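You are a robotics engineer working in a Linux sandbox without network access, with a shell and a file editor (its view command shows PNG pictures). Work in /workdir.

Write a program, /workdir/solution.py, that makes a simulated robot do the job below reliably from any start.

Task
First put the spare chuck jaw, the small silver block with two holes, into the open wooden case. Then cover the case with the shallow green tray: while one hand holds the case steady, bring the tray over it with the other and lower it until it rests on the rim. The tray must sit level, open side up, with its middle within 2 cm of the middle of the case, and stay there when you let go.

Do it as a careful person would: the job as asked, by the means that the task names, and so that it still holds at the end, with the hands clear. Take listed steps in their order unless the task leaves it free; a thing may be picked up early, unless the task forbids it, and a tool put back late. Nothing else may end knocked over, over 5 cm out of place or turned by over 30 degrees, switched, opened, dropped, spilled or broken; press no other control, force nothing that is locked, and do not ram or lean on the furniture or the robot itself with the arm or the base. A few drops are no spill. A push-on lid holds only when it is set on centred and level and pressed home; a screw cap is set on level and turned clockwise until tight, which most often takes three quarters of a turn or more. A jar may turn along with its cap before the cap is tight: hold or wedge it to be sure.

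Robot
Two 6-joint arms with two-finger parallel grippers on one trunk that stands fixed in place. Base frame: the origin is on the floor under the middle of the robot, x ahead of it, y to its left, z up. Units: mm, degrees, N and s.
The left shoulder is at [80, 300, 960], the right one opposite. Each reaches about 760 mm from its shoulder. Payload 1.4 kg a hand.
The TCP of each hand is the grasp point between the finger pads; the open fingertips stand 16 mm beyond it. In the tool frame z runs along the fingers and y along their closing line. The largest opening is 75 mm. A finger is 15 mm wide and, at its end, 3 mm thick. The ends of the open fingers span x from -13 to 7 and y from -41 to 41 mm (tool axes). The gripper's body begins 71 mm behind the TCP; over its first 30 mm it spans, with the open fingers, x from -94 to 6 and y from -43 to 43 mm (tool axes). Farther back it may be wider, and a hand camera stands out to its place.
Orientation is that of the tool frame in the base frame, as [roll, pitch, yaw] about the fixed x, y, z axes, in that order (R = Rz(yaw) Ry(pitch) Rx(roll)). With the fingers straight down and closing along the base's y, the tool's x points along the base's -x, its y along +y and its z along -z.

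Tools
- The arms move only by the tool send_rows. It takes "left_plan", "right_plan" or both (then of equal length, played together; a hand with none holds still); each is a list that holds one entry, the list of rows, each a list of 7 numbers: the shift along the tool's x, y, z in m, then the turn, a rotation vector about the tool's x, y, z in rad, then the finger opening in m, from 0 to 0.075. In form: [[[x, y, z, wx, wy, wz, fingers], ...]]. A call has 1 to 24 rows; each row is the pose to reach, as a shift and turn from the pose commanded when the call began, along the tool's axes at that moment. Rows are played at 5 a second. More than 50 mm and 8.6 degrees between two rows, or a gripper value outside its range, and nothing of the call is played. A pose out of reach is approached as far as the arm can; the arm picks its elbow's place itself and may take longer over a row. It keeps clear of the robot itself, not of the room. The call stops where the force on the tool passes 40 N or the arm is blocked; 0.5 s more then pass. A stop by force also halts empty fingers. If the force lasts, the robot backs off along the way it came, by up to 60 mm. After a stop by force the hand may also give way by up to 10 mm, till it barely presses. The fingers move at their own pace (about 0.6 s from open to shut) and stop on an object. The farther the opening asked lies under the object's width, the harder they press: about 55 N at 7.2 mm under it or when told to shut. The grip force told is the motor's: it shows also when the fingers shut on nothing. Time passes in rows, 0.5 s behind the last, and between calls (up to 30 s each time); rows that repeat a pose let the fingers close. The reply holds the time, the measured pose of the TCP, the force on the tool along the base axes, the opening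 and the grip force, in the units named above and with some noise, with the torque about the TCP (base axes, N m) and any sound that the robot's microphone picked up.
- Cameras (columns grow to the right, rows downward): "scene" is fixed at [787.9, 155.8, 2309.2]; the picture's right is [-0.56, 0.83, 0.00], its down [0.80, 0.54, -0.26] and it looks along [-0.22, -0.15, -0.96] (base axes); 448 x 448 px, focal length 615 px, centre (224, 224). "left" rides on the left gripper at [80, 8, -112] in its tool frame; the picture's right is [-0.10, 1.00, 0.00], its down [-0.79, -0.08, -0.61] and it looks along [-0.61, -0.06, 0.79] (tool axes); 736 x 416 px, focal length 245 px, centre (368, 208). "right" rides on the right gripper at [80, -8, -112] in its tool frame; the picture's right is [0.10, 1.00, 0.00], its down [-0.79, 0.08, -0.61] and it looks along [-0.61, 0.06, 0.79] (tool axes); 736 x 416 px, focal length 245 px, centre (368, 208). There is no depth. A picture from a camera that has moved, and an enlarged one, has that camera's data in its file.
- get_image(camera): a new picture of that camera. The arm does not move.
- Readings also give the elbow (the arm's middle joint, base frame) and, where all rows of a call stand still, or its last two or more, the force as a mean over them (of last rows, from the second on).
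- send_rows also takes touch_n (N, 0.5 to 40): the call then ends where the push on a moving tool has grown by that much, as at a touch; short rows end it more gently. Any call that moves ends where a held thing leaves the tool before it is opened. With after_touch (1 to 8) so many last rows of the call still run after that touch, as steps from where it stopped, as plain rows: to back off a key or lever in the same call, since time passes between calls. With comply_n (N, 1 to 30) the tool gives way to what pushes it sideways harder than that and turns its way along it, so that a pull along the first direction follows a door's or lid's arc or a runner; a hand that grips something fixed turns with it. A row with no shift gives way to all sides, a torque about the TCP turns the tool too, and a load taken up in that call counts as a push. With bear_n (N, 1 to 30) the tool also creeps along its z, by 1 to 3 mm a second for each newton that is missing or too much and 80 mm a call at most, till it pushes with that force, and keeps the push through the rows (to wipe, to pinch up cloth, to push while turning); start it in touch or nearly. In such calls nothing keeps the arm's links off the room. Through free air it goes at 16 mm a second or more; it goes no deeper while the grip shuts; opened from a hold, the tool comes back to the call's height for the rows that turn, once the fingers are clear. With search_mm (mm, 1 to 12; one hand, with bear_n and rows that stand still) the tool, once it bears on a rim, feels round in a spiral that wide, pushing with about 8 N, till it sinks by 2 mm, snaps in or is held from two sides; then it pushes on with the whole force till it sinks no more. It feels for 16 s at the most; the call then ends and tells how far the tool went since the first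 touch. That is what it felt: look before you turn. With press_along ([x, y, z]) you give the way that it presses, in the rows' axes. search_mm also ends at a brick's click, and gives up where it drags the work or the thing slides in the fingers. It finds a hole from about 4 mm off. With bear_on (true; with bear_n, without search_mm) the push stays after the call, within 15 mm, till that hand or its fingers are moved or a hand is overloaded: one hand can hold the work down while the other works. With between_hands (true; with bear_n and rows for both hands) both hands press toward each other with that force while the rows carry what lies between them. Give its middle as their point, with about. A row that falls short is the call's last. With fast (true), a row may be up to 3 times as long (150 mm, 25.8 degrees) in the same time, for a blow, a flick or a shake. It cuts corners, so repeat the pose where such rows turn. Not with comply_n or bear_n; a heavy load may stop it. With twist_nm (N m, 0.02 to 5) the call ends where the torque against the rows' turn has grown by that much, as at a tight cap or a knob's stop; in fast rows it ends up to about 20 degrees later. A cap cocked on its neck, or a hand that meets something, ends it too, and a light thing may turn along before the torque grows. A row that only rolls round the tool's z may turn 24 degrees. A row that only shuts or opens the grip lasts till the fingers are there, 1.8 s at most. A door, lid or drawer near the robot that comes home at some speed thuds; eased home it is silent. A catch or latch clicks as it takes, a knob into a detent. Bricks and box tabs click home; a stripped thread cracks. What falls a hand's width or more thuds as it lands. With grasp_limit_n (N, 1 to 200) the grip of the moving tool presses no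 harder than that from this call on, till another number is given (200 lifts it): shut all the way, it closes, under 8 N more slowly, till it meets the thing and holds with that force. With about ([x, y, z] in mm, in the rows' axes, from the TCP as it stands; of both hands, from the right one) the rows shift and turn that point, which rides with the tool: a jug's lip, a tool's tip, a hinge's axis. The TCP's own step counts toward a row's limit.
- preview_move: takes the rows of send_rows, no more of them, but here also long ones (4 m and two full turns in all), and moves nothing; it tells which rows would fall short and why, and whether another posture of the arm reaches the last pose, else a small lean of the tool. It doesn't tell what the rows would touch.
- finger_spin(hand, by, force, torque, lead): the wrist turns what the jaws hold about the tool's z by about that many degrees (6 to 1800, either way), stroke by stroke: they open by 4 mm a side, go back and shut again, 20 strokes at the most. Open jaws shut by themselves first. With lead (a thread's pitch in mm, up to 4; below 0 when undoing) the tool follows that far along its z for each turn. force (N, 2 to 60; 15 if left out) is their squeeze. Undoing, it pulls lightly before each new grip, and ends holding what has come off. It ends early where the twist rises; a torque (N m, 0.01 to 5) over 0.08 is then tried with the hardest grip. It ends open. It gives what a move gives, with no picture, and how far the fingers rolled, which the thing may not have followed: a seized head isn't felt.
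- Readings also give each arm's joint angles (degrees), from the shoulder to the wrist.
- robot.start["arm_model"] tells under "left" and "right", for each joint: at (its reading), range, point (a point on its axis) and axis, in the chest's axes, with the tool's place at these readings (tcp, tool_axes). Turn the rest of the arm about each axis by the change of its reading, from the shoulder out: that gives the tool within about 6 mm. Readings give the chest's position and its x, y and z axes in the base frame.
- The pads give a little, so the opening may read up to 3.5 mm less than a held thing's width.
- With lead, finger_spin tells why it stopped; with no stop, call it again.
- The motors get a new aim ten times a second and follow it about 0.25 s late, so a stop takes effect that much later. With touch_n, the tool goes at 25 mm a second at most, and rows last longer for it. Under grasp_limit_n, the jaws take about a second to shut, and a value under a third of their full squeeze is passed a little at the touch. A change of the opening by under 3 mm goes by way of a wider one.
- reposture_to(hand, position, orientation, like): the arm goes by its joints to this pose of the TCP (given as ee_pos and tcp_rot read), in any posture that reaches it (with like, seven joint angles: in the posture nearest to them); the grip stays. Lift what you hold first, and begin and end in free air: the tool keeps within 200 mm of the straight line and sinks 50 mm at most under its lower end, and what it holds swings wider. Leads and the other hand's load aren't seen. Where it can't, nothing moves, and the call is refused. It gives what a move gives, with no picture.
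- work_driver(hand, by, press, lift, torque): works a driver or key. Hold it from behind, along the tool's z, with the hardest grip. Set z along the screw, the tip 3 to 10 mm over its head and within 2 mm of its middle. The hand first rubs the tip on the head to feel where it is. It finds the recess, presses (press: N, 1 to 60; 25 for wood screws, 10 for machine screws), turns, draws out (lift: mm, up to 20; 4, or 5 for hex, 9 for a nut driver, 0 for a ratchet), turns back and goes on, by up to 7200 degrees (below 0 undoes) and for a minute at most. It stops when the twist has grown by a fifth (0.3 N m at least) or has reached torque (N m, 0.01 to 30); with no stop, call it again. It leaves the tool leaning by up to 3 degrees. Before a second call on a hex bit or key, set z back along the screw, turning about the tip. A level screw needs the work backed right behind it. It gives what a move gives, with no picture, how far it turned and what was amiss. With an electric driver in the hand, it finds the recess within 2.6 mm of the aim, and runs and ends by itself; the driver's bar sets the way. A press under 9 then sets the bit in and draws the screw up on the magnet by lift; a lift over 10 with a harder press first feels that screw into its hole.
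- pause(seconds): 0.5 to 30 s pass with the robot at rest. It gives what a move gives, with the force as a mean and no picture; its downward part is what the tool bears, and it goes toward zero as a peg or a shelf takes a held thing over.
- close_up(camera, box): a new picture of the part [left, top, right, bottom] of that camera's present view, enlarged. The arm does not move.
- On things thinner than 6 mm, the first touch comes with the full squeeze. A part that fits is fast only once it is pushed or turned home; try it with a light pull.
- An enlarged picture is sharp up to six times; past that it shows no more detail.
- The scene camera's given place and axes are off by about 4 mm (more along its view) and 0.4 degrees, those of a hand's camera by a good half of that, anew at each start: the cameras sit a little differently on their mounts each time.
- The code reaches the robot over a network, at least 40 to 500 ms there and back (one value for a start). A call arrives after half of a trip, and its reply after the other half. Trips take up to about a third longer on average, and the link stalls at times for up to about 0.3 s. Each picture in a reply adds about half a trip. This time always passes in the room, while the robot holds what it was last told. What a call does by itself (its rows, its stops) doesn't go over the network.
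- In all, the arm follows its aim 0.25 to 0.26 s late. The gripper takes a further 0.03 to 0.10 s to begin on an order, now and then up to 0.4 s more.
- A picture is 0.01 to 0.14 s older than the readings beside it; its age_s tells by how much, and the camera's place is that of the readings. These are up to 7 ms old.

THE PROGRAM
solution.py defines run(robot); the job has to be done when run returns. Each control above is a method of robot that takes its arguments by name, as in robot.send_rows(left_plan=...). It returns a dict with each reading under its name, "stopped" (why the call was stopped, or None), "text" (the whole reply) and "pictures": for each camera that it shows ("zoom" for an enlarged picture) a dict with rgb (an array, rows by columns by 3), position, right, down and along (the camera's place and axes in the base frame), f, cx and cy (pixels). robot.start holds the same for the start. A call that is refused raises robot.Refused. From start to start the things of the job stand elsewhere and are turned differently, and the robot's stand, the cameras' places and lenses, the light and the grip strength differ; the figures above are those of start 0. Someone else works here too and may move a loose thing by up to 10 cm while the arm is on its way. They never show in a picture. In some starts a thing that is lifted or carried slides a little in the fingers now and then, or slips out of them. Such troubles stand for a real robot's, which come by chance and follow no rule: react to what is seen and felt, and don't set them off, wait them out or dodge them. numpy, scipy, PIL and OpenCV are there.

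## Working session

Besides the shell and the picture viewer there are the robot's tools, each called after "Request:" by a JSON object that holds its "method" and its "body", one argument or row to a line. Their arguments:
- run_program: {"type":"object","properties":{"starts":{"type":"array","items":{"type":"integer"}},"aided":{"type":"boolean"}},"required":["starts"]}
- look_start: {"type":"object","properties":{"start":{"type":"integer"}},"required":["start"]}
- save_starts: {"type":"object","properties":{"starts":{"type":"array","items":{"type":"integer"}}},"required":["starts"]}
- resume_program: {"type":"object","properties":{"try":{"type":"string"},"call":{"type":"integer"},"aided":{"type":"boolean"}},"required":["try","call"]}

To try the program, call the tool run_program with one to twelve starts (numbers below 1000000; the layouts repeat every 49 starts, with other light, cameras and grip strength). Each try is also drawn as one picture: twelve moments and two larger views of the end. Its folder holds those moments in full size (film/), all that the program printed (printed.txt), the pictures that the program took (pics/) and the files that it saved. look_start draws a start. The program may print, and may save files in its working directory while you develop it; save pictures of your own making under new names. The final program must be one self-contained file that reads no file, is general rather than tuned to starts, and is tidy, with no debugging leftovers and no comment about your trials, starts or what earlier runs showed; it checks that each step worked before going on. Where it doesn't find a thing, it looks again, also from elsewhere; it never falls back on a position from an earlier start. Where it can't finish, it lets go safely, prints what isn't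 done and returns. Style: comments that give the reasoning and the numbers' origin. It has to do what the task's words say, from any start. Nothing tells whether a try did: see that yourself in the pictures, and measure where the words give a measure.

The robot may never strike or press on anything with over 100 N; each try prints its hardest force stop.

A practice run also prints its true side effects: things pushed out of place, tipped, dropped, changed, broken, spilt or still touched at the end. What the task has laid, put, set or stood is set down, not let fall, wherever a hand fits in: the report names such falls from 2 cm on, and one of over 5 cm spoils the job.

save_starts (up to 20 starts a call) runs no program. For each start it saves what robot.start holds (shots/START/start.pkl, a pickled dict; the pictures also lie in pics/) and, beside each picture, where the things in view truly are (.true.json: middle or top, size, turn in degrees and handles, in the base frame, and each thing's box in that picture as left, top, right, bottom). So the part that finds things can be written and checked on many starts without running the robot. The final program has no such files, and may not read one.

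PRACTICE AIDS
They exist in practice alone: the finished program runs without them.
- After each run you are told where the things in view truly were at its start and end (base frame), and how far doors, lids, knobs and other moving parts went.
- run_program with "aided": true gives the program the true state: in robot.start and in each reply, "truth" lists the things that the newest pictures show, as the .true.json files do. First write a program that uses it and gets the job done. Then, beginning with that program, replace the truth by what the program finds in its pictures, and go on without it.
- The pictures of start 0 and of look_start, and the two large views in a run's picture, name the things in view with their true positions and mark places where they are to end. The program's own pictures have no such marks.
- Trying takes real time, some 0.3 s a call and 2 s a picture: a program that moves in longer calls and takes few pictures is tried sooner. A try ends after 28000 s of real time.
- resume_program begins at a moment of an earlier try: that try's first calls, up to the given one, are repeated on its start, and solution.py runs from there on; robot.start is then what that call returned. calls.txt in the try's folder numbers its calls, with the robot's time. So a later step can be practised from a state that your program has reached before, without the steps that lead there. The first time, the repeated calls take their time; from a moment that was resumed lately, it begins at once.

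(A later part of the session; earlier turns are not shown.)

View /workdir/pics/s.png

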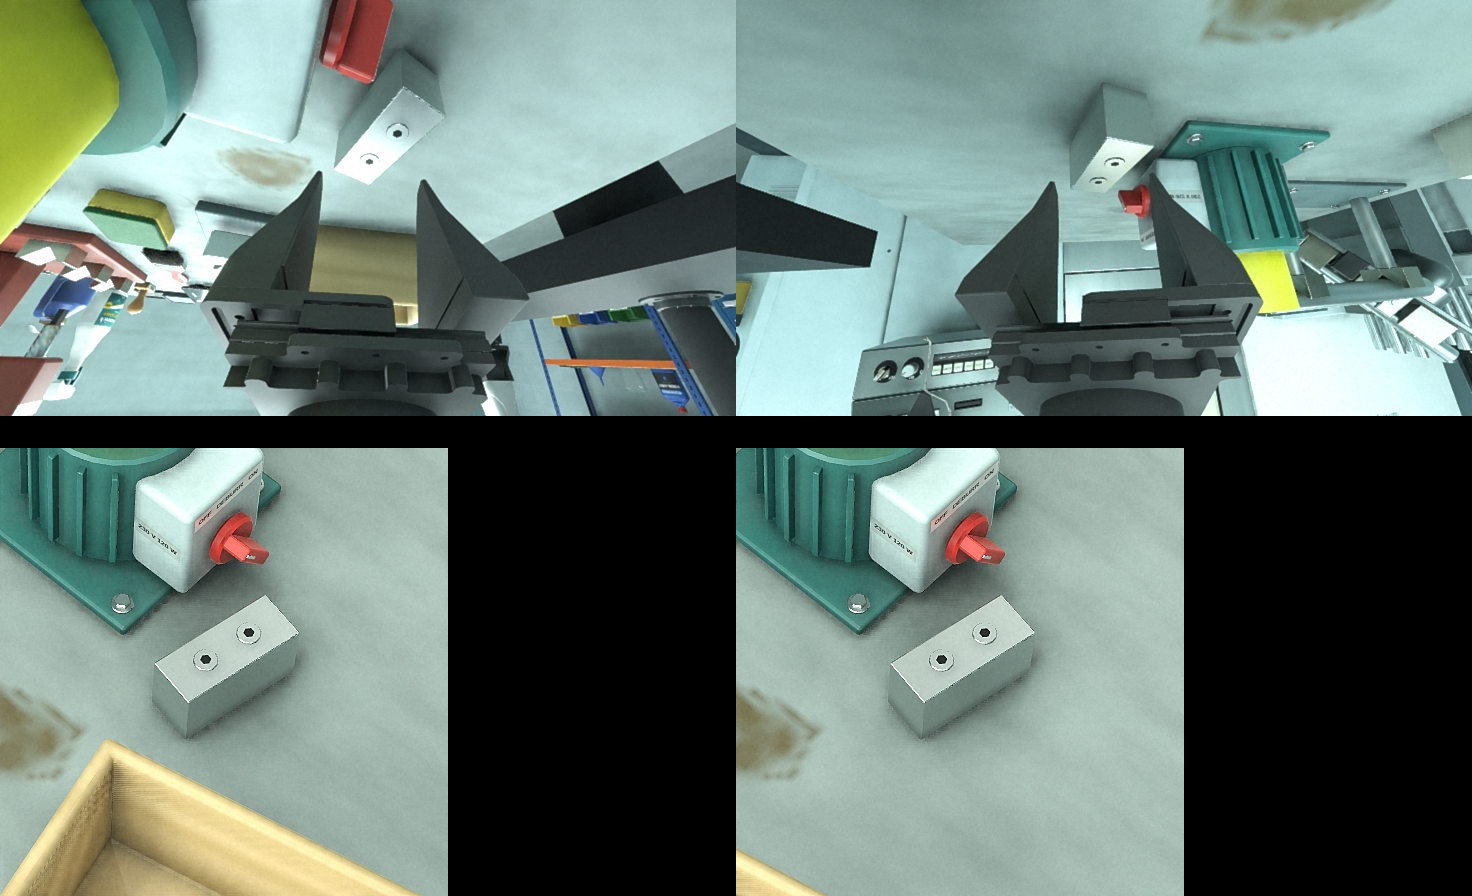

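```bash
cd /workdir && ls && wc -l src/*.py dbg/*.py && cat build.sh && cat src/a_geom.py
```

```text
__pycache__
build.sh
calib.pkl
dbg
dev_g.py
dev_ik.py
dev_kin.py
dev_lib.py
dev_list.py
dev_sheet.py
dev_t1.py
dev_t10.py
dev_t11.py
dev_t12.py
dev_t13.py
dev_t2.py
dev_t3.py
dev_t4.py
dev_t5.py
dev_t6.py
dev_t7.py
dev_t8.py
dev_t9.py
pics
runs
shots
solution.py
src
start0
  230 src/a_geom.py
  343 src/b_vision.py
  232 src/c_plan.py
   55 src/d_calib.py
  233 src/e_hand.py
  432 src/f_job.py
   70 dbg/z_debug.py
 1595 total
#!/bin/bash
cd /workdir; cat src/*.py > solution.py; [ "$1" = d ] && cat dbg/z_debug.py >> solution.py; python3 -m py_compile solution.py && wc -l solution.py
import functools
import itertools

import cv2
import numpy as np
from scipy.spatial.transform import Rotation

# Units are mm, degrees and newtons. Poses are 4 x 4 matrices in the base frame.

UP = np.array([0.0, 0.0, 1.0])
BENCH = 800.0                              # height of the bench top
JAW = np.array([78.0, 32.0, 40.0])         # length, width, height of the three things
CASE = np.array([200.0, 200.0, 98.0])
TRAY = np.array([330.0, 170.0, 45.0])
SIDE = {"left": 1.0, "right": -1.0}


def unit(v):
    return v / np.maximum(np.linalg.norm(v, axis=-1, keepdims=True), 1e-9)


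def turn(axis, degrees):
    return Rotation.from_rotvec(np.radians(degrees) * np.asarray(axis, float)).as_matrix()


def pose(position, rotation=np.eye(3)):
    T = np.eye(4)
    T[:3, :3], T[:3, 3] = rotation, position
    return T


def inv(T):
    return pose(-T[:3, :3].T @ T[:3, 3], T[:3, :3].T)


def apply(T, points):
    return np.asarray(points) @ T[:3, :3].T + T[:3, 3]


def shifted(T, shift):
    return pose(T[:3, 3] + shift, T[:3, :3])


def raised(T, by):
    T = np.array(T)
    T[..., 2, 3] += by
    return T


def backed(T, by):
    """A hand's pose drawn back along its fingers."""
    return T @ pose([0, 0, -by])


def rotvec(R):
    return Rotation.from_matrix(R).as_rotvec(degrees=True)


def gap(A, B):
    """Distance and angle between two poses."""
    return (np.linalg.norm(A[:3, 3] - B[:3, 3]), np.linalg.norm(rotvec(A[:3, :3].T @ B[:3, :3])))


def blend(A, B, t):
    R = A[:3, :3] @ Rotation.from_rotvec(t * rotvec(A[:3, :3].T @ B[:3, :3]), degrees=True).as_matrix()
    return pose(A[:3, 3] + t * (B[:3, 3] - A[:3, 3]), R)


def heading(T):
    return np.degrees(np.arctan2(T[1, 0], T[0, 0]))


def tilt(T):
    return np.degrees(np.arccos(np.clip(T[2, 2], -1, 1)))


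def standing(xy, yaw, z=BENCH):
    """Pose of an upright thing. A thing's origin is the middle of its underside."""
    return pose([xy[0], xy[1], z], turn(UP, yaw))


def corners(size):
    return np.array([[x, y, z] for x in (-.5, .5) for y in (-.5, .5) for z in (0, 1)]) * size


def tool(yaw, lean=0.0, roll=0.0):
    """Fingers down, camera behind, then leaning towards the heading `yaw` and rolled about it."""
    return turn(UP, yaw) @ turn([1, 0, 0], roll) @ turn([0, 1, 0], -lean) @ np.diag([-1.0, 1.0, -1.0])


# ---------------------------------------------------------------- the arms

# Link lengths from robot.start["arm_model"]. The wrist's last two axes meet in a point
# that lies in the arm's upright plane, so the joints follow from a pose in closed form.
UPPER, FORE, FORE_RISE, WRIST, HAND, HAND_OFFSET = 264.0, 245.0, 60.0, 74.0, 166.3, 44.0
# Swing, shoulder, elbow, wrist pitch, wrist yaw, roll. The elbow is straight at 14 degrees.
LOW = np.array([-140.0, -88.0, 14.0, -88.0, -88.0, -118.0])
HIGH = np.array([140.0, 118.0, 175.0, 88.0, 88.0, 118.0])


def arm_base(hand):
    return np.array([60.0, 300.0 * SIDE[hand], 960.0])


def joints(hand, T):
    """Joint angles for one pose or a stack of poses; NaN where the arm is too short."""
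    x, z = T[..., :3, 0], T[..., :3, 2]
    d = T[..., :3, 3] - HAND * z - HAND_OFFSET * x - arm_base(hand)
    swing = np.arctan2(d[..., 1], d[..., 0])
    out = np.stack([np.cos(swing), np.sin(swing), 0 * swing], -1)
    pitch = np.arctan2(-z[..., 2], (z * out).sum(-1))
    yaw = np.arcsin(np.clip((z * np.cross(UP, out)).sum(-1), -1, 1))
    x0 = -np.sin(pitch)[..., None] * out - np.cos(pitch)[..., None] * UP
    roll = np.arctan2((np.cross(x0, x) * z).sum(-1), (x0 * x).sum(-1))
    r = (d * out).sum(-1) - 20.0 - WRIST * np.cos(pitch)
    h = d[..., 2] + WRIST * np.sin(pitch)
    fore = np.hypot(FORE, FORE_RISE)
    cos = (r * r + h * h - UPPER ** 2 - fore ** 2) / (2 * UPPER * fore)
    bend = np.where(abs(cos) <= 1, np.arccos(np.clip(cos, -1, 1)), np.nan)
    shoulder = np.arctan2(r, h) - np.arctan2(fore * np.sin(bend), UPPER + fore * np.cos(bend))
    elbow = bend + np.arctan2(FORE_RISE, FORE)
    return np.degrees(np.stack([swing, shoulder, elbow, pitch - shoulder - elbow + np.pi / 2, yaw, roll], -1))


def slack(q):
    """Degrees left to the nearest joint end. The elbow counts half: near straight it yields little reach."""
    room = np.minimum(q - LOW, HIGH - q) * [1, 1, 0.5, 1, 1, 1]
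    return np.nan_to_num(room.min(-1), nan=-99.0)


def arm_points(hand, q):
    """Shoulder, elbow, wrist pitch joint, wrist centre and the wrist's outer motor, for a stack of angles."""
    swing, shoulder, elbow, wrist = np.moveaxis(np.radians(q[..., :4, None]), -2, 0)
    out = np.cos(swing) * [1, 0, 0] + np.sin(swing) * [0, 1, 0]
    points = [arm_base(hand) + 20.0 * out]
    for angle, ahead, above in ((shoulder, 0, UPPER), (shoulder + elbow - np.pi / 2, FORE, FORE_RISE),
                                (shoulder + elbow + wrist - np.pi / 2, WRIST, 0),
                                (shoulder + elbow + wrist - np.pi / 2, 0, 65.0)):
        cos, sin = np.cos(angle), np.sin(angle)
        points.append(points[-1] + (ahead * cos + above * sin) * out + (above * cos - ahead * sin) * UP)
    return np.stack(points, -2)


def tool_pose(hand, q):
    R = Rotation.from_euler("ZYZ", [q[0], q[1] + q[2] + q[3] - 90, q[4]], degrees=True).as_matrix()
    R = R @ turn([1, 0, 0], q[5]) @ turn([0, 1, 0], 90)
    return pose(arm_points(hand, q)[3] + R @ [HAND_OFFSET, 0, HAND], R)


# A finger's cross-sections, measured in pictures of the hand: z, least x, greatest x, thickness.
FINGER = np.array([[16, -12, 6, 3], [0, -21, 7, 7], [-20, -34, 8, 12], [-40, -49, 9, 18],
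                   [-55, -68, 10, 22], [-69, -95, 11, 25]], float)


def hand_parts(opening):
    """The hand as convex parts in the tool frame, each a set of points and a radius round them."""
    parts = []
    for side in (-1, 1):
        rings = [[[x, side * (opening / 2 + y), z] for x in (x0, x1) for y in (0, t)] for z, x0, x1, t in FINGER]
        parts += [(np.array(a + b), 0.0) for a, b in zip(rings, rings[1:])]
    wide = max(46.0, opening / 2 + 25)
    parts.append((np.array([[x, y, z] for x in (-95, 10) for y in (-wide, wide) for z in (-69, -80)]), 0.0))
    parts.append((np.array([[x, y, z] for x in (-95, 8) for y in (-46, 46) for z in (-80, -101)]), 0.0))
    parts.append((np.array([[-44.0, 0, -110], [-44, 0, -180]]), 31.0))
    return parts


def camera_parts(hand):
    """The hand camera and its stalk."""
    camera = np.array([[87.0, 8 * SIDE[hand], -120]])
    return [(camera, 17.0), (np.vstack([camera, [-20, 0, -120]]), 5.0)]


LINK_RADII = (45.0, 42.0, 40.0, 36.0)      # upper arm, forearm, wrist, wrist motor


def spread_along(ends, spacing):
    return np.linspace(ends[0], ends[-1], 2 + int(np.linalg.norm(ends[-1] - ends[0]) / spacing))


@functools.lru_cache(None)
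def hand_balls(hand, opening):
    """The hand as balls (x, y, z, radius) in the tool frame; the fingers are given by points on their edges."""
    balls = []
    for points, radius in hand_parts(opening) + camera_parts(hand):
        if radius:
            dots = spread_along(points, 15.0)
        else:
            # The eight points of a part are ordered like the bits of their index, so edges differ in one bit.
            thin = np.ptp(points[:, 1]) < 40
            pairs = [(i, i | bit) for i in range(8) for bit in ((4, 2) if thin else (4, 2, 1)) if not i & bit]
            dots = np.vstack([spread_along(points[list(pair)], 11.0 if thin else 24.0) for pair in pairs])
        balls.append(np.column_stack([dots, np.full(len(dots), radius)]))
    return np.unique(np.vstack(balls).round(1), axis=0)


def placed(T, balls):
    """Balls carried by one pose or a stack of poses."""
    centres = balls[:, :3] @ np.swapaxes(T[..., :3, :3], -1, -2) + T[..., None, :3, 3]
    return np.concatenate([centres, np.broadcast_to(balls[:, 3:], centres.shape[:-1] + (1,))], -1)


def arm_balls(hand, T, opening):
    """The hand and the arm from the elbow on, as balls in the base frame."""
    points = arm_points(hand, np.nan_to_num(joints(hand, T)))
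    balls = [placed(T, hand_balls(hand, opening))]
    for link, count in ((1, 7), (2, 2), (3, 3)):
        centres = np.linspace(points[..., link, :], points[..., link + 1, :], count, axis=-2)
        balls.append(np.concatenate([centres, np.full(centres.shape[:-1] + (1,), LINK_RADII[link])], -1))
    return np.concatenate(balls, -2)


def box_balls(size, spacing):
    """Points on the edges of a thing."""
    ends = corners(size)
    dots = np.vstack([spread_along(ends[[i, i | bit]], spacing) for i in range(8) for bit in (1, 2, 4) if not i & bit])
    return np.column_stack([dots, np.zeros(len(dots))])


def between(a, b):
    """Least distance between a set of balls, or a stack of such sets, and one other set."""
    squares = (a[..., None, :3] ** 2).sum(-1) + (b[:, :3] ** 2).sum(-1) - 2 * a[..., :3] @ b[:, :3].T
    return (np.sqrt(np.maximum(squares, 0)) - a[..., 3:] - b[:, 3]).min((-1, -2))


def box_distance(poses, size, balls):
    """Least distance between a set of balls and a thing at each of a stack of poses."""
    local = (balls[:, :3] - poses[:, None, :3, 3]) @ poses[:, :3, :3] - size[2] / 2 * UP
    over = abs(local) - size / 2
    return (np.linalg.norm(np.maximum(over, 0), axis=-1) + np.minimum(over.max(-1), 0) - balls[:, 3]).min(-1)
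```

```bash
cd /workdir && cat src/b_vision.py
```

```text
# ---------------------------------------------------------------- pictures

class View:
    """A picture with its camera."""

    def __init__(self, picture):
        self.rgb = np.asarray(picture["rgb"], np.float32)
        axes = np.array([picture["right"], picture["down"], picture["along"]], float).T
        self.T = pose(picture["position"], Rotation.from_matrix(axes).as_matrix())
        self.f = float(picture["f"])
        self.centre = np.array([picture["cx"], picture["cy"]], float)
        self.size = np.array(self.rgb.shape[1::-1])
        self.hidden = np.zeros(self.rgb.shape[:2], np.uint8)
        self.white = np.ones(3, np.float32)

    def project(self, points):
        """Pixels and depths of points."""
        local = apply(inv(self.T), points)
        return self.centre + self.f * local[..., :2] / np.maximum(local[..., 2:], 1e-3), local[..., 2]

    def on_plane(self, pixels, z):
        """Where the rays through pixels meet the level plane at height z."""
        flat = (np.asarray(pixels, float) - self.centre) / self.f
        rays = np.concatenate([flat, np.ones_like(flat[..., :1])], -1) @ self.T[:3, :3].T
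        return self.T[:3, 3] + rays * (z - self.T[2, 3]) / np.minimum(rays[..., 2:], -1e-3)

    def sample(self, image, pixels, outside=0.0):
        at = (np.asarray(pixels) - 0.5).astype(np.float32)
        flat = at.reshape(1, -1, 2) if at.ndim < 3 else at
        values = cv2.remap(image, flat, None, cv2.INTER_LINEAR, borderValue=outside)
        return values.reshape(at.shape[:-1] + image.shape[2:])

    def paint(self, points, radius=0.0, into=None):
        """Fill the picture of the convex hull of points, grown by a radius in mm."""
        mask = np.zeros_like(self.hidden) if into is None else into
        pixels, depth = self.project(points)
        ahead = depth > 15
        if ahead.any():
            ring = np.exp(2j * np.pi * np.arange(10) / 10)
            grown = (pixels[ahead] @ [1, 1j])[:, None] + ring * (radius * self.f / depth[ahead, None])
            grown = np.clip(np.stack([grown.real, grown.imag], -1).reshape(-1, 2) - 0.5, -9000, 9000)
            cv2.fillConvexPoly(mask, cv2.convexHull(np.round(grown * 8).astype(np.int32)), 1, shift=3)
        return mask

    def grey(self):
        """The camera's colour cast: bench, floor and walls are grey and fill most of a whole picture."""
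        pixels = self.rgb[::4, ::4].reshape(-1, 3)
        top, low = pixels.max(1), pixels.min(1)
        dull = pixels[(low > 50) & (top < 245) & (top - low < 0.33 * top) & (pixels[:, 0] < pixels[:, 2] + 8)]
        if len(dull) < 50:
            return np.ones(3, np.float32)
        return np.median(dull / dull.mean(1, keepdims=True), 0)

    def channels(self):
        return np.moveaxis(cv2.GaussianBlur(self.rgb, (0, 0), 0.7) / self.white, -1, 0)

    def tint(self, name):
        """A thing's colour against grey of any brightness. It is linear, so it is at half height on an edge."""
        r, g, b = self.channels()
        return g - (r + b) / 2 if name == "tray" else r - b

    def colour(self, name):
        """Positive on pixels that have a thing's colour, negative elsewhere."""
        r, g, b = self.channels()
        total = r + g + b + 30
        if name == "tray":
            return (np.minimum(g - r, g - b) - 4) / total - 0.045
        if name == "case":
            # Overexposed white would pass for wood once the cast is taken out, so blue has to be low as it came, too.
            warm = np.minimum(r - b - 0.075 * total, r * self.white[0] - b * self.white[2] - 0.03 * total)
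            return np.minimum(warm, 3 * np.minimum(r - 0.97 * g, g - 0.66 * r)) / total
        if name == "red":
            return (r - 1.6 * np.maximum(g, b)) / total
        return np.minimum(np.minimum(r, g) - 2 * b, 2 * (r - 0.9 * g)) / total     # yellow

    def hide(self, hand, T, opening, margin):
        """Mark what an arm covers, with a margin in mm."""
        for points, radius in hand_parts(opening):
            self.paint(apply(T, points), radius + margin, self.hidden)
        if np.linalg.norm(self.T[:3, 3] - T[:3, 3]) > 160:      # not this hand's own camera
            for points, radius in camera_parts(hand):
                self.paint(apply(T, points), radius + margin, self.hidden)
            links = arm_points(hand, np.nan_to_num(joints(hand, T)))
            for k, radius in enumerate(LINK_RADII):
                self.paint(spread_along(links[k:k + 2], 40.0), radius + margin, self.hidden)

    def covers(self, points):
        """The share of these points that is in the picture and not hidden."""
        pixels, depth = self.project(points)
        return np.mean((self.sample(self.hidden.astype(np.float32), pixels, 1.0) < 0.5) & (depth > 25))


# Size; radii of the lower, upper and upright edges; how far the walls draw in towards the foot.
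# The tray has a rolled lip that stands out by 1 mm.
SHAPES = {"case": (CASE, (3.0, 4.0, 4.0), 0.0), "tray": (TRAY + [2, 2, 0], (2.0, 1.0, 9.0), 4.0)}


def outline(name, T, eye, spacing=4.0):
    """Points along a thing's outline as seen from eye, in the thing's frame,
    each with its edge's direction and the outward normal there."""
    size, rounding, taper = SHAPES[name]
    eye = apply(inv(T), eye)
    points, alongs, normals = [], [], []
    for k in range(3):
        for signs in ((-1, -1), (-1, 1), (1, -1), (1, 1)):
            faces = np.delete(np.eye(3), k, 0) * np.array(signs)[:, None]
            ends = faces.sum(0) + np.outer([-1, 1], np.eye(3)[k])
            radius = rounding[2 if k == 2 else int(ends[0, 2] > 0)]
            ends = ends * (size / 2 - np.outer(ends[:, 2] < 0, [taper, taper, 0])) + size[2] / 2 * UP
            faces = unit(faces - np.outer(faces[:, 2] == 0, UP) * taper / size[2])
            # An edge is on the outline where one of its two faces is turned to the eye and the other is not.
            if np.prod(faces @ (eye - ends[0])) > 0:
                continue
            along, length = unit(ends[1] - ends[0]), np.linalg.norm(ends[1] - ends[0])
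            axis = ends[0] - radius * faces.sum(0)
            normal = unit(np.cross(along, eye - axis))
            normal *= np.sign(normal @ faces.sum(0))
            trim = 2 + rounding[0 if k == 2 else 2]
            steps = np.arange(trim, length - trim, spacing)
            if name == "tray" and k == 0 and signs[1] < 0:
                steps = steps[abs(steps - length / 2) > 60]     # a white label covers the middle of a long wall
            points.append(axis + radius * normal + steps[:, None] * along)
            alongs.append(np.tile(along, (len(steps), 1)))
            normals.append(np.tile(normal, (len(steps), 1)))
    return np.vstack(points), np.vstack(alongs), np.vstack(normals)


class Fit:
    """A fitted pose, with what supports it."""

    def __init__(self, T, share=0.0, seen=0.0, weight=np.zeros((6, 6)), pull=np.zeros(6)):
        self.T = T
        self.share = share      # part of the outline in view that was found where the pose has it
        self.seen = seen        # length of outline found, mm
        # What the picture alone says of the step from the starting pose: weight @ step = pull.
        self.weight, self.pull = weight, pull


def moved(T, step, pivot):
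    R = Rotation.from_rotvec(step[3:], degrees=True).as_matrix()
    return pose(pivot + step[:3] + R @ (T[:3, 3] - pivot), R @ T[:3, :3])


def find_edges(view, name, maps, T, reach):
    """For points on the outline of a pose, the nearest place across it where the thing's colour ends.
    Gives the points, their normals in the picture, the edges' pixels and which were found."""
    inside, tint = maps
    points, alongs, normals = outline(name, T, view.T[:3, 3])
    pixels, depth = view.project(apply(T, points))
    along = unit(view.project(apply(T, points + alongs))[0] - pixels)
    across = along[:, ::-1] * [1, -1]
    across *= np.sign(((view.project(apply(T, points + normals))[0] - pixels) * across).sum(1))[:, None]
    hidden = view.hidden.astype(np.float32)
    keep = (depth > 25) & (view.sample(hidden, pixels, 1.0) < 0.5)
    points, pixels, across = points[keep], pixels[keep], across[keep]
    if len(points) == 0:
        return points, across, pixels, np.zeros(0, bool)
    steps = np.arange(-reach - 4, reach + 5)
    lines = pixels[:, None] + steps[None, :, None] * across[:, None]
    runs = np.lib.stride_tricks.sliding_window_view
    window = runs(view.sample(inside, lines), 9, axis=1)
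    blocked = runs(view.sample(hidden, lines, 1.0), 9, axis=1).max(-1) > 0.1
    step = (window[..., :4].mean(-1) - window[..., 5:].mean(-1)) * ~blocked
    offsets = steps[4:-4]
    best = np.argmax(np.where(step > 0.6, step - 0.3 * abs(offsets) / reach, 0), 1)
    rows = np.arange(len(best))
    found = step[rows, best] > 0.6
    edges = pixels + offsets[best, None] * across
    # The mask's rim depends on its threshold; the steepest fall of the tint does not.
    # Shading on the rounded edges puts that fall half a pixel inside the outline.
    fine = np.arange(-3.5, 3.6, 0.5)
    profile = view.sample(tint, edges[:, None] + fine[None, :, None] * across[:, None])
    fall = np.maximum(profile[:, :-1] - profile[:, 1:], 0) ** 2 + 1e-6
    edges = edges + ((fall @ (fine[1:] - 0.25)) / fall.sum(1) + 0.5)[:, None] * across
    clear = ~blocked[:, reach]
    return points[clear | found], across[clear | found], edges[clear | found], found[clear | found]


def fit_outline(view, name, start, sigma, pivot=None, reach=40, maps=None):
    """Move the pose `start` until its outline lies on the rim of the thing's colour. sigma says how far
    start may be out (3 shifts, 3 turns about pivot); it holds whatever the picture leaves open."""
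    pivot = start[:3, 3] if pivot is None else pivot
    maps = maps or ((view.colour(name) > 0).astype(np.float32), view.tint(name))
    sigma, step = np.asarray(sigma, float), np.zeros(6)
    reaches = [r for r in (80, 80, 56, 40, 40, 28, 20, 14, 10, 7, 5, 4, 4) if r <= reach]
    for r in reaches:
        points, across, edges, found = find_edges(view, name, maps, moved(start, step, pivot), r)
        if found.sum() < 12:
            return Fit(start)
        points, across, edges = points[found], across[found], edges[found]

        def misses(x):
            return ((view.project(apply(moved(start, x, pivot), points))[0] - edges) * across).sum(1)

        for _ in range(3):
            miss = misses(step)
            slopes = np.stack([(misses(step + 0.01 * e) - miss) / 0.01 for e in np.eye(6)], 1)
            # Neighbouring points err alike, so a dozen of them count as one measurement good to 0.7 px.
            weight = 1 / (1 + (miss / (0.3 * r)) ** 2) ** 2 / (12 * max(0.7, 0.1 * r) ** 2)
            normal = slopes.T @ (weight[:, None] * slopes) + np.diag(sigma ** -2)
            step = step - np.linalg.solve(normal, slopes.T @ (weight * miss) + step / sigma ** 2)
    good = (abs(misses(step)) < 2.0).sum()
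    return Fit(moved(start, step, pivot), good / len(found), 4.0 * good, normal - np.diag(sigma ** -2), normal @ step)


def fit_from_afar(view, name, start, reach=28):
    """Fit place and heading in the scene camera. Its distance is uncertain by about 8 mm, which changes
    a thing's size in the picture: the fit may slide along the line of sight, and is slid back afterwards."""
    fit = fit_outline(view, name, start, [30, 30, 8, 0.3, 0.3, 15], reach=reach)
    ray = fit.T[:3, 3] - view.T[:3, 3]
    fit.T = shifted(fit.T, ray * (start[2, 3] - fit.T[2, 3]) / ray[2])
    return fit


def overlap(view, name, T):
    """How well the patch of a thing's colour matches its shape at this pose, where it can be seen: 0 to 1.
    An outline may fit on two edges when the thing has slid along them; its area does not."""
    shape = (view.paint(apply(T, corners(SHAPES[name][0]))) > 0) & (view.hidden == 0)
    mask = ((view.colour(name) > 0) & (view.hidden == 0)).astype(np.uint8)
    labels = cv2.connectedComponents(cv2.morphologyEx(mask, cv2.MORPH_OPEN, np.ones((3, 3))))[1]
    patch = np.isin(labels, labels[shape]) & (labels > 0)
    return (patch & shape).sum() / max((patch | shape).sum(), 1)


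def foreign_area(view, case):
    """Area in mm2 of the largest patch seen through the case's opening that is not wood, nor dark like a finger."""
    inside = view.paint(apply(case, corners(CASE - [30, 30, 0])[1::2])) > 0
    wood = view.colour("case") > 0
    if not (inside & wood).any():
        return 0.0
    light = view.rgb.mean(-1)
    mask = inside & ~wood & (view.hidden == 0) & (light > 0.45 * np.median(light[inside & wood]))
    stats = cv2.connectedComponentsWithStats(cv2.morphologyEx(mask.astype(np.uint8), cv2.MORPH_OPEN, np.ones((3, 3))))[2]
    depth = view.project(case[:3, 3] + JAW[2] * UP)[1]
    return stats[1:, cv2.CC_STAT_AREA].max(initial=0) * (depth / view.f) ** 2


# The part of the bench that is searched: all that the arms reach, x and y.
WORK_LOW, WORK_HIGH = np.array([200.0, -560.0]), np.array([780.0, 800.0])


def search_box(view, name, z=BENCH):
    """Find the case or the tray standing level at height z anywhere in the work area: a Fit, or None."""
    size = SHAPES[name][0]
    mask = ((view.colour(name) > 0) & (view.hidden == 0)).astype(np.uint8)
    mask = cv2.morphologyEx(mask, cv2.MORPH_OPEN, np.ones((3, 3)))
    count, labels, stats, middles = cv2.connectedComponentsWithStats(mask)
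    places = view.on_plane(middles, z + size[2] / 2)[:, :2]
    blobs = [k for k in range(1, count) if np.all((places[k] > WORK_LOW) & (places[k] < WORK_HIGH))]
    if not blobs:
        return None
    # Each pixel votes for or against being covered by the thing; hidden pixels abstain.
    votes = np.where(view.hidden > 0, 0, 2.0 * mask - 1).astype(np.float32)
    biggest = max(blobs, key=lambda k: stats[k, cv2.CC_STAT_AREA])
    home, best = places[biggest], (0.0, None)
    for yaw in range(0, 90 if name == "case" else 180, 10):
        T = standing(home, yaw, z)
        shape = view.paint(apply(T, corners(size)))
        x, y, w, h = cv2.boundingRect(shape)
        if w * h == 0:
            continue
        total = cv2.filter2D(votes, -1, shape[y:y + h, x:x + w].astype(np.float32), anchor=(0, 0),
                             borderType=cv2.BORDER_CONSTANT)
        top, left = max(0, y - h), max(0, x - w)
        _, score, _, (u, v) = cv2.minMaxLoc(total[top:y + h, left:x + w])
        if score / shape.sum() > best[0]:
            middle = middles[biggest] + (left + u - x, top + v - y)
            best = (score / shape.sum(), standing(view.on_plane(middle, z + size[2] / 2), yaw, z))
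    if best[0] < 0.2:
        return None
    return fit_from_afar(view, name, best[1], 14)


def search_machines(view):
    """The x and y of the deburrer's axis, from its yellow cup, its red switch and the gauge's red knob,
    of which any one may be out of sight; None if too little of them shows."""
    axes = np.stack(np.meshgrid(np.arange(520, 920, 3.0), np.arange(-480, 0, 3.0)), -1)
    red, yellow = ((view.colour(name) > 0).astype(np.float32) for name in ("red", "yellow"))
    ring = [(np.cos(a), np.sin(a)) for a in np.arange(12) * np.pi / 6]

    def share(mask, offsets):
        at = [np.concatenate([axes + (x, y), np.full(axes.shape[:2] + (1,), z)], -1) for x, y, z in offsets]
        return np.mean([view.sample(mask, view.project(points)[0]) for points in at], 0)

    score = share(yellow, [(34 * x, 34 * y, 932) for x, y in ring])
    score -= share(yellow, [(62 * x, 62 * y, 932) for x, y in ring])
    for (x0, y0, z), radius in (((-92, 0, 845), 10), ((-75, 295, 884), 5)):
        score += share(red, [(x0 + radius * x, y0 + radius * y, z) for x, y in ring])
        score -= 1.5 * share(red, [(x0 + 35 * x, y0 + 35 * y, z) for x, y in ring])
    _, best, _, (column, row) = cv2.minMaxLoc(cv2.GaussianBlur(score, (0, 0), 1.0))
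    return axes[row, column] if best > 0.9 else None


HOLES = 15.0       # the jaw's two dark sockets lie this far either side of its middle


def search_jaw(view, low, high, size=JAW, marked=True, cell=1.5, keep=3):
    """The likeliest places of the jaw between the corners low and high, as (score, pose), best first.
    Its silver mirrors the room and may be as grey as the bench, so the marks are two dark spots on a plain
    face, and edges round that face. After a fall the spots may not be on top; then only the edges count."""
    middle = (np.asarray(low) + high) / 2
    steps = np.arange(-1, 1, cell / (np.linalg.norm(high - middle) + 60)) * (np.linalg.norm(high - middle) + 60)
    grid = np.stack(np.meshgrid(steps, steps), -1)
    pixels, depth = view.project(np.concatenate([grid + middle, np.full(grid.shape[:2] + (1,), BENCH + size[2])], -1))
    blur = max(0.5, 0.4 * cell * view.f / max(np.median(depth), 50))
    rgb = view.sample(cv2.GaussianBlur(view.rgb, (0, 0), blur), pixels) / view.white
    light = np.log(rgb.mean(-1) + 12)
    unfit = (view.sample(view.hidden.astype(np.float32), pixels, 1.0) > 0.3) | (depth < 25)
    unfit |= (np.ptp(rgb, axis=-1) > 0.3 * rgb.max(-1)) | (rgb.mean(-1) < 0.35 * np.median(view.rgb))
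    disc = cv2.getStructuringElement(cv2.MORPH_ELLIPSE, (int(12 / cell) | 1,) * 2)
    spots = cv2.GaussianBlur(cv2.morphologyEx(light, cv2.MORPH_BLACKHAT, disc), (0, 0), 1.2 / cell)
    slack_disc = np.ones((3, 3))
    length, width = int(size[0] / cell), int(size[1] / cell)
    found = []
    for yaw in range(0, 180, 5):
        spin = cv2.getRotationMatrix2D((-steps[0] / cell,) * 2, yaw, 1.0)
        level, dark, bad = (cv2.warpAffine(a.astype(np.float32), spin, light.shape, borderMode=cv2.BORDER_REPLICATE)
                            for a in (light, spots, unfit))
        across, along = (np.minimum(abs(cv2.Sobel(level, -1, dx, 1 - dx)) / 0.4, 1) for dx in (0, 1))

        def both(image, offset, axis):
            return [np.roll(image, sign * round(offset / cell), axis) for sign in (-1, 1)]

        sides = both(cv2.dilate(cv2.blur(across - along, (length - 4, 1)), slack_disc), size[1] / 2, 0)
        sides += both(cv2.dilate(cv2.blur(along - across, (1, width - 4)), slack_disc), size[0] / 2, 1)
        edges = np.mean(np.sqrt(np.maximum(sides, 0)), 0)
        rough = np.maximum(across, along)
        if marked:
            holes = np.minimum(*both(cv2.dilate(dark, slack_disc), HOLES, 1))
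            plain = np.mean(both(cv2.blur(rough, (int(8 / cell), int(20 / cell))), 29, 1), 0)
            score = np.sqrt(np.clip(holes / 0.5, 0, 1)) * (edges - 0.5 * plain)
        else:
            score = edges - cv2.blur(rough, (length - int(10 / cell), width - int(10 / cell)))
        score -= 2 * np.maximum(cv2.blur(bad, (length, width)) - 0.12, 0)
        _, best, _, at = cv2.minMaxLoc(score)
        xy = middle + turn(UP, yaw)[:2, :2] @ (steps[0] + cell * np.array(at))
        if np.all((xy > low) & (xy < high)):
            found.append((best, standing(xy, yaw)))
    found.sort(key=lambda item: -item[0])
    return [(score, T) for k, (score, T) in enumerate(found)
            if all(gap(T, other)[0] > 30 for _, other in found[:k])][:keep]
```

```bash
cd /workdir && cat src/c_plan.py src/d_calib.py
```

```text
# ---------------------------------------------------------------- what is in the way

CASE_WALL, CASE_FLOOR, TRAY_WALL = 10.0, 10.0, 3.0    # thicknesses, from close-ups
RIM = BENCH + CASE[2]


class Block:
    """An upright prism with a rounded rectangle for its foot, solid or just a wall round that foot."""

    def __init__(self, T, size, top, wall=0.0, rounding=0.0):
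        self.T = standing(T[:2, 3], heading(T), 0.0)
        self.half, self.top, self.wall, self.rounding = np.array(size[:2]) / 2, top, wall, rounding

    def distance(self, balls):
        local = apply(inv(self.T), balls[..., :3])
        over = abs(local[..., :2]) - self.half + self.rounding
        x, y = over[..., 0], over[..., 1]
        flat = np.hypot(np.maximum(x, 0), np.maximum(y, 0)) + np.minimum(np.maximum(x, y), 0) - self.rounding
        if self.wall:
            flat = abs(flat + self.wall / 2) - self.wall / 2
        above = local[..., 2] - self.top
        inside = np.minimum(np.maximum(flat, above), 0)
        return np.hypot(np.maximum(flat, 0), np.maximum(above, 0)) + inside - balls[..., 3]


def clearance(balls, blocks):
    return np.min([block.distance(balls).min(-1) for block in blocks], 0)


def case_walls(case):
    return Block(case, CASE, RIM, CASE_WALL)


def solid(T, size, more=0.0):
    top = apply(T, corners(size))[:, 2].max() + more
    return Block(T, size, top, rounding=9.0 if size is TRAY else 0.0)


# The machines are bolted down, so they keep their places relative to the deburrer's axis.
# Each is x, y, length in x, length in y, top, rounding, as measured in pictures.
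MACHINES = ((0, 0, 104, 104, 942, 52),         # deburrer
            (0, 0, 130, 130, 814, 0),          # its foot
            (-58, 0, 50, 64, 876, 0),          # its switch box
            (-94, 0, 28, 36, 860, 0),          # its switch
            (-75, 295, 20, 20, 893, 10),       # the length gauge's knob
            (-50, 295, 84, 32, 862, 0),        # its slide
            (-48, 455, 106, 410, 816, 0),      # its plate
            (-78, 590, 46, 110, 848, 0),       # its display
            (10, 800, 174, 224, 822, 0),       # parts scale
            (330, 300, 420, 1500, 1300, 0),    # tube rack, press and all else at the back
            (-300, -680, 1200, 400, 1500, 0))  # the lathe's control panel to the right
ROBOT_BEAM = Block(np.eye(4), (220, 770), 925)
BENCH_TOP = Block(np.eye(4), (5000, 5000), BENCH)


def machine_blocks(axis):
    return [Block(standing(axis + (x, y), 0), (dx, dy), top, rounding=r)
            for x, y, dx, dy, top, r in MACHINES] + [ROBOT_BEAM]


# ---------------------------------------------------------------- choosing grasps

# Openings of the fingers: round the jaw, to let go of it, round a wall of the case, round the tray's wall.
JAW_OPEN, JAW_LOOSE, CASE_OPEN, TRAY_OPEN = 58.0, 50.0, 34.0, 38.0
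CASE_LOOSE = 24.0      # to let go of the case: the inner finger moves towards the tray
OVER_RIM = 30.0        # height at which things are carried over the case's rim
STAND_OFF = 52.0       # a hand stops and looks this far before a grasp, its fingertips still above the thing
GOOD_SLACK = 12.0      # the motors' readings are off by up to 5 degrees, so this much is wanted from a joint's end


def grade(*shares):
    """Merit of a choice from its margins, each as a share of the wanted one: the worst counts most."""
    shares = np.minimum(np.broadcast_arrays(*shares), 1.0)
    return shares.min(0) + 0.1 * shares.mean(0)


def reach(hand, T, *heights):
    """Joint margin, as a share of the wanted one, at a pose and at these heights over it."""
    return np.min([slack(joints(hand, raised(T, h))) for h in (0,) + heights], 0) / GOOD_SLACK


def room(hand, T, opening, blocks, *heights):
    """Clearance of the arm at a pose and at these heights over it."""
    return np.min([clearance(arm_balls(hand, raised(T, h), opening), blocks) for h in (0,) + heights], 0)


def jaw_grasps(size, twists=(0,)):
    """Grasps across the jaw's width, in its frame: the hand as it comes, the hand as it then holds the jaw,
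    and the cost in merit. A hand that comes twisted turns the jaw square as it shuts, which helps the reach."""
    choices = list(itertools.product((0, 180), (-15, 0, 10, 20, 28, 35, 42), (0, -12, 12), twists))
    at = [[x * (size[0] > 60), 0, size[2] - 14 + max(lean - 28, 0) * 0.3] for _, lean, x, _ in choices]
    coming = np.array([pose(p, tool(yaw + twist, lean)) for p, (yaw, lean, _, twist) in zip(at, choices)])
    holding = np.array([pose(p, tool(yaw, lean)) for p, (yaw, lean, _, _) in zip(at, choices)])
    _, lean, x, twist = abs(np.array(choices).T)
    return coming, holding, lean / 500 + x / 150 + twist / 80


def pick_merit(hand, T, blocks):
    """Merit of hand poses for taking the jaw off the bench or standing it there."""
    back = backed(T, STAND_OFF)
    return grade(reach(hand, T, 20), reach(hand, back), room(hand, T, JAW_OPEN, blocks) / 16,
                 room(hand, back, JAW_OPEN, blocks) / 16)


def plan_jaw_place(hand, held, size, case, blocks):
    """Where in the case to stand the jaw, given the hand's pose in the jaw's frame: merit and the jaw's pose."""
    choices = np.array(list(itertools.product(range(0, 360, 15), (0, -16, 16, -32, 32), (0, -16, 16, -32, 32))))
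    places = np.array([case @ standing((x, y), yaw, CASE_FLOOR) for yaw, x, y in choices])
    margin = reach(hand, places @ held, CASE[2] - CASE_FLOOR + OVER_RIM)
    fit = margin > max(0.1, min(margin.max(), 1.0) - 0.5)
    if not fit.any():
        return -1.0, None
    places, margin, choices = places[fit], margin[fit], choices[fit]
    walls = [case_walls(case)]
    free = np.minimum(room(hand, places @ held, JAW_LOOSE, walls + blocks),
                      clearance(placed(places, box_balls(size, 80.0)), walls))
    merit = grade(margin, free / 22) - np.hypot(choices[:, 1], choices[:, 2]) / 2000
    return merit.max(), places[merit.argmax()]


def plan_jaw(jaw, size, case, blocks):
    """How to get the jaw into the case: merit, hand, the grasp as the hand comes and as it holds, and a spot.
    The spot is None if one grasp does it. Else it is where to stand the jaw on the bench for a second grasp."""
    coming, holding, cost = jaw_grasps(size, (0, -13, 13, -26, 26))
    around = blocks + [solid(case, CASE)]
    picks = sorted(((merit, hand, k) for hand in SIDE
                    for k, merit in enumerate(pick_merit(hand, jaw @ coming, around) - cost)), reverse=True)

    @functools.lru_cache(None)
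    def place_merit(hand, k):
        return plan_jaw_place(hand, holding[k], size, case, blocks)[0]

    best = (-9.0, None, None, None, None)
    for merit, hand, k in picks[:120]:
        if merit <= best[0]:
            break
        merit = min(merit, place_merit(hand, k - k % 5) - cost[k])
        if merit > best[0]:
            best = (merit, hand, coming[k], holding[k], None)
    merit, hand, k = picks[0]
    if merit - 0.3 <= best[0]:
        return best
    second = jaw_grasps(size)[1][9]      # square, in the middle, leaning 20 degrees
    into, other = max((plan_jaw_place(h, second, size, case, blocks)[0], h) for h in SIDE)
    spots = np.array([standing(jaw[:2, 3] + (x, y), yaw) for x in range(-200, 1, 40)
                      for y in range(-200, 201, 40) for yaw in range(0, 360, 30)])
    spots = spots[(spots[:, 0, 3] > bench_edge(blocks) + 70) & (reach(other, spots @ second, 20) > 0.5)]
    if len(spots):
        good = np.min([pick_merit(hand, spots @ holding[k], around), pick_merit(other, spots @ second, around),
                       clearance(placed(spots, box_balls(size, 80.0)), around) / 30], 0)
        good -= np.linalg.norm(spots[:, :2, 3] - jaw[:2, 3], axis=1) / 3000
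        merit = min(merit, into, good.max()) - 0.3
        if merit > best[0]:
            best = (merit, hand, coming[k], holding[k], spots[good.argmax()])
    return best


def bench_edge(blocks):
    """The x of the bench's near edge, which is 380 mm in front of the deburrer's axis."""
    return blocks[0].T[0, 3] - 380


def tray_grasps():
    """Pinches on a long wall, and their cost. The middle is best, as the tray's weight cannot swing it between
    the pads there. For reach the hand leans along the wall, and if need be takes hold nearer its own end."""
    choices = list(itertools.product((-1, 1), (0, 180), (-10, 0, 10, 20, 28, 35), (0, 25, 50, 75)))
    grasps = [pose([0, side * (TRAY[1] / 2 - 2.5), 27.0], tool(yaw, lean)) for side, yaw, lean, _ in choices]
    grasps = [shifted(G, -back * turn(UP, yaw)[:, 0]) for G, (_, yaw, _, back) in zip(grasps, choices)]
    return np.array(grasps), np.array([back / 150 + abs(lean) / 700 for _, _, lean, back in choices])


def case_holds():
    """Pinches on a wall of the case next to a corner: a tray laid askew leaves that corner free.
    The hand leans out over the corner, so that the fingers' thick parts stay away from the tray.
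    The fingertips reach 17 mm under the rim, and the fingers clear the next wall's rim by 6 mm."""
    holds = []
    for wall, end, lean in itertools.product((0, 90, 180, 270), (-1, 1), (36, 44, 52)):
        cos, tan = np.cos(np.radians(lean)), np.tan(np.radians(lean))
        tip = [end * (CASE[0] / 2 - CASE_WALL - 17 * tan - 6 / cos), (CASE[1] - CASE_WALL) / 2, CASE[2] - 17]
        holds.append(standing((0, 0), wall, 0) @ pose(tip, tool(90 + 90 * end, lean)) @ pose([-6, 0, -16]))
    return np.array(holds)


def plan_cover(tray, case, blocks, grasp=None):
    """Choose together the left hand's grasp on the tray (unless it has one), the tray's final heading and the
    right hand's hold on the case. Gives the merit, the grasp in the tray's frame, the tray's final pose
    and the hold in the case's frame."""
    if grasp is None:
        grasps, cost = tray_grasps()
        T = tray @ grasps
        pick = grade(reach("left", T, 50), room("left", T, TRAY_OPEN, blocks + [solid(case, CASE)]) / 15,
                     clearance(placed(T, camera_balls("left")), [solid(tray, TRAY)]) / 10)
    else:
        grasps, cost, pick = grasp[None], 0.0, 1.1
    covers = np.array([standing(case[:2, 3], yaw, RIM) for yaw in range(0, 360, 5)])
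    T = covers[:, None] @ grasps
    # The gauge's knob ends just under the rim; the tray may pass over it, but rather not.
    under = clearance(placed(covers, tray_balls()), blocks)
    carry = np.minimum(grade(reach("left", T, OVER_RIM), np.minimum(0.55 + under / 40, under / 4)[:, None]), pick) - cost
    carry -= np.array([gap(tray, cover)[1] for cover in covers])[:, None] / 3000

    holds = case_holds()
    hands = arm_balls("right", case @ holds, CASE_WALL)
    hold = grade(reach("right", case @ holds, 50), clearance(hands, blocks + [solid(tray, TRAY)]) / 20)
    beside = np.array([solid(cover, TRAY, 8).distance(hands).min(-1) for cover in covers[:36]] * 2)
    steady = np.minimum(grade(beside / 14), hold)

    merit = np.minimum(carry[:, :, None], steady[:, None, :]) + 0.1 * (carry[:, :, None] + steady[:, None, :])
    best = (-9.0, None, None, None)
    for index in np.argsort(-merit, axis=None)[:600]:
        c, g, h = np.unravel_index(index, merit.shape)
        if merit[c, g, h] <= best[0]:
            break
        apart = between(arm_balls("left", T[c, g], TRAY_OPEN)[::3], hands[h, ::3])
        total = merit[c, g, h] - max(0.0, 1 - apart / 70)
        if total > best[0]:
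            best = (total, grasps[g], covers[c], holds[h])
    return best


def camera_balls(hand):
    centre, radius = camera_parts(hand)[0]
    return np.append(centre, radius)[None]


@functools.lru_cache(None)
def tray_balls():
    """The tray's edges and its underside."""
    x, y = np.meshgrid(np.linspace(-150, 150, 16), np.linspace(-70, 70, 8))
    return np.vstack([box_balls(TRAY, 20.0), np.stack([x, y, 0 * x, 0 * x], -1).reshape(-1, 4)])


# ---------------------------------------------------------------- where a hand truly is

def difference(A, B):
    """The shift and the turn, in base axes, that take pose A to pose B."""
    return np.concatenate([B[:3, 3] - A[:3, 3], rotvec(B[:3, :3] @ A[:3, :3].T)])


class Calibration:
    """Learns how far a hand is from where its motors say, from what its camera sees of things that the scene
    camera has placed. The error is taken as a Gaussian process: an offset of each joint and of the scene
    camera, which carry over to all postures, and a rest that only holds for postures nearby."""

    JOINTS = np.array([1.5, 1.5, 2.0, 2.0, 2.5, 3.5])      # standard deviations, degrees
    SCENE = np.diag([7.0, 7.0, 0.0, 0.0, 0.0, 0.5])
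    REST, NEARBY = np.array([3.0, 3.0, 3.0, 1.0, 1.0, 1.0]), 35.0
    NOISE = np.array([1.5, 1.5, 1.5, 0.6, 0.6, 0.6])       # of one sighting, however sharp its picture

    def __init__(self, hand):
        self.hand, self.sightings, self.weights = hand, [], []

    def posture(self, read):
        q = np.nan_to_num(joints(self.hand, read))
        T = tool_pose(self.hand, q)
        slopes = [difference(T, tool_pose(self.hand, q + 0.1 * e)) / 0.1 for e in np.diag(self.JOINTS)]
        return q, np.hstack([np.transpose(slopes), self.SCENE])

    def covariance(self, a, b):
        near = np.exp(-0.5 * ((a[0] - b[0]) ** 2).sum() / self.NEARBY ** 2)
        return a[1] @ b[1].T + near * np.diag(self.REST ** 2)

    def error(self, read):
        here = self.posture(read)
        return sum((self.covariance(here, there) @ w for (there, _, _), w in zip(self.sightings, self.weights)),
                   np.zeros(6))

    def true(self, read):
        return moved(read, self.error(read), read[:3, 3])

    def reading(self, T):
        """What the motors will read when the hand is truly at T."""
        read = T
        for _ in range(2):
            read = moved(T, -self.error(read), T[:3, 3])
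        return read

    def learn(self, read, fit):
        """Take in a fit that began at the thing's known pose, with the hand taken to be at true(read).
        The thing seems to have moved one way by as much as the hand is out the other way."""
        blur = np.linalg.inv(np.eye(6) + fit.weight @ np.diag(self.NOISE ** 2))
        self.sightings.append((self.posture(read), blur @ fit.weight, blur @ (fit.weight @ self.error(read) - fit.pull)))
        system = np.block([[weight @ self.covariance(a, b) for b, _, _ in self.sightings] for a, weight, _ in self.sightings])
        pulls = np.concatenate([pull for _, _, pull in self.sightings])
        self.weights = np.linalg.solve(np.eye(len(pulls)) + system, pulls).reshape(-1, 6)
```

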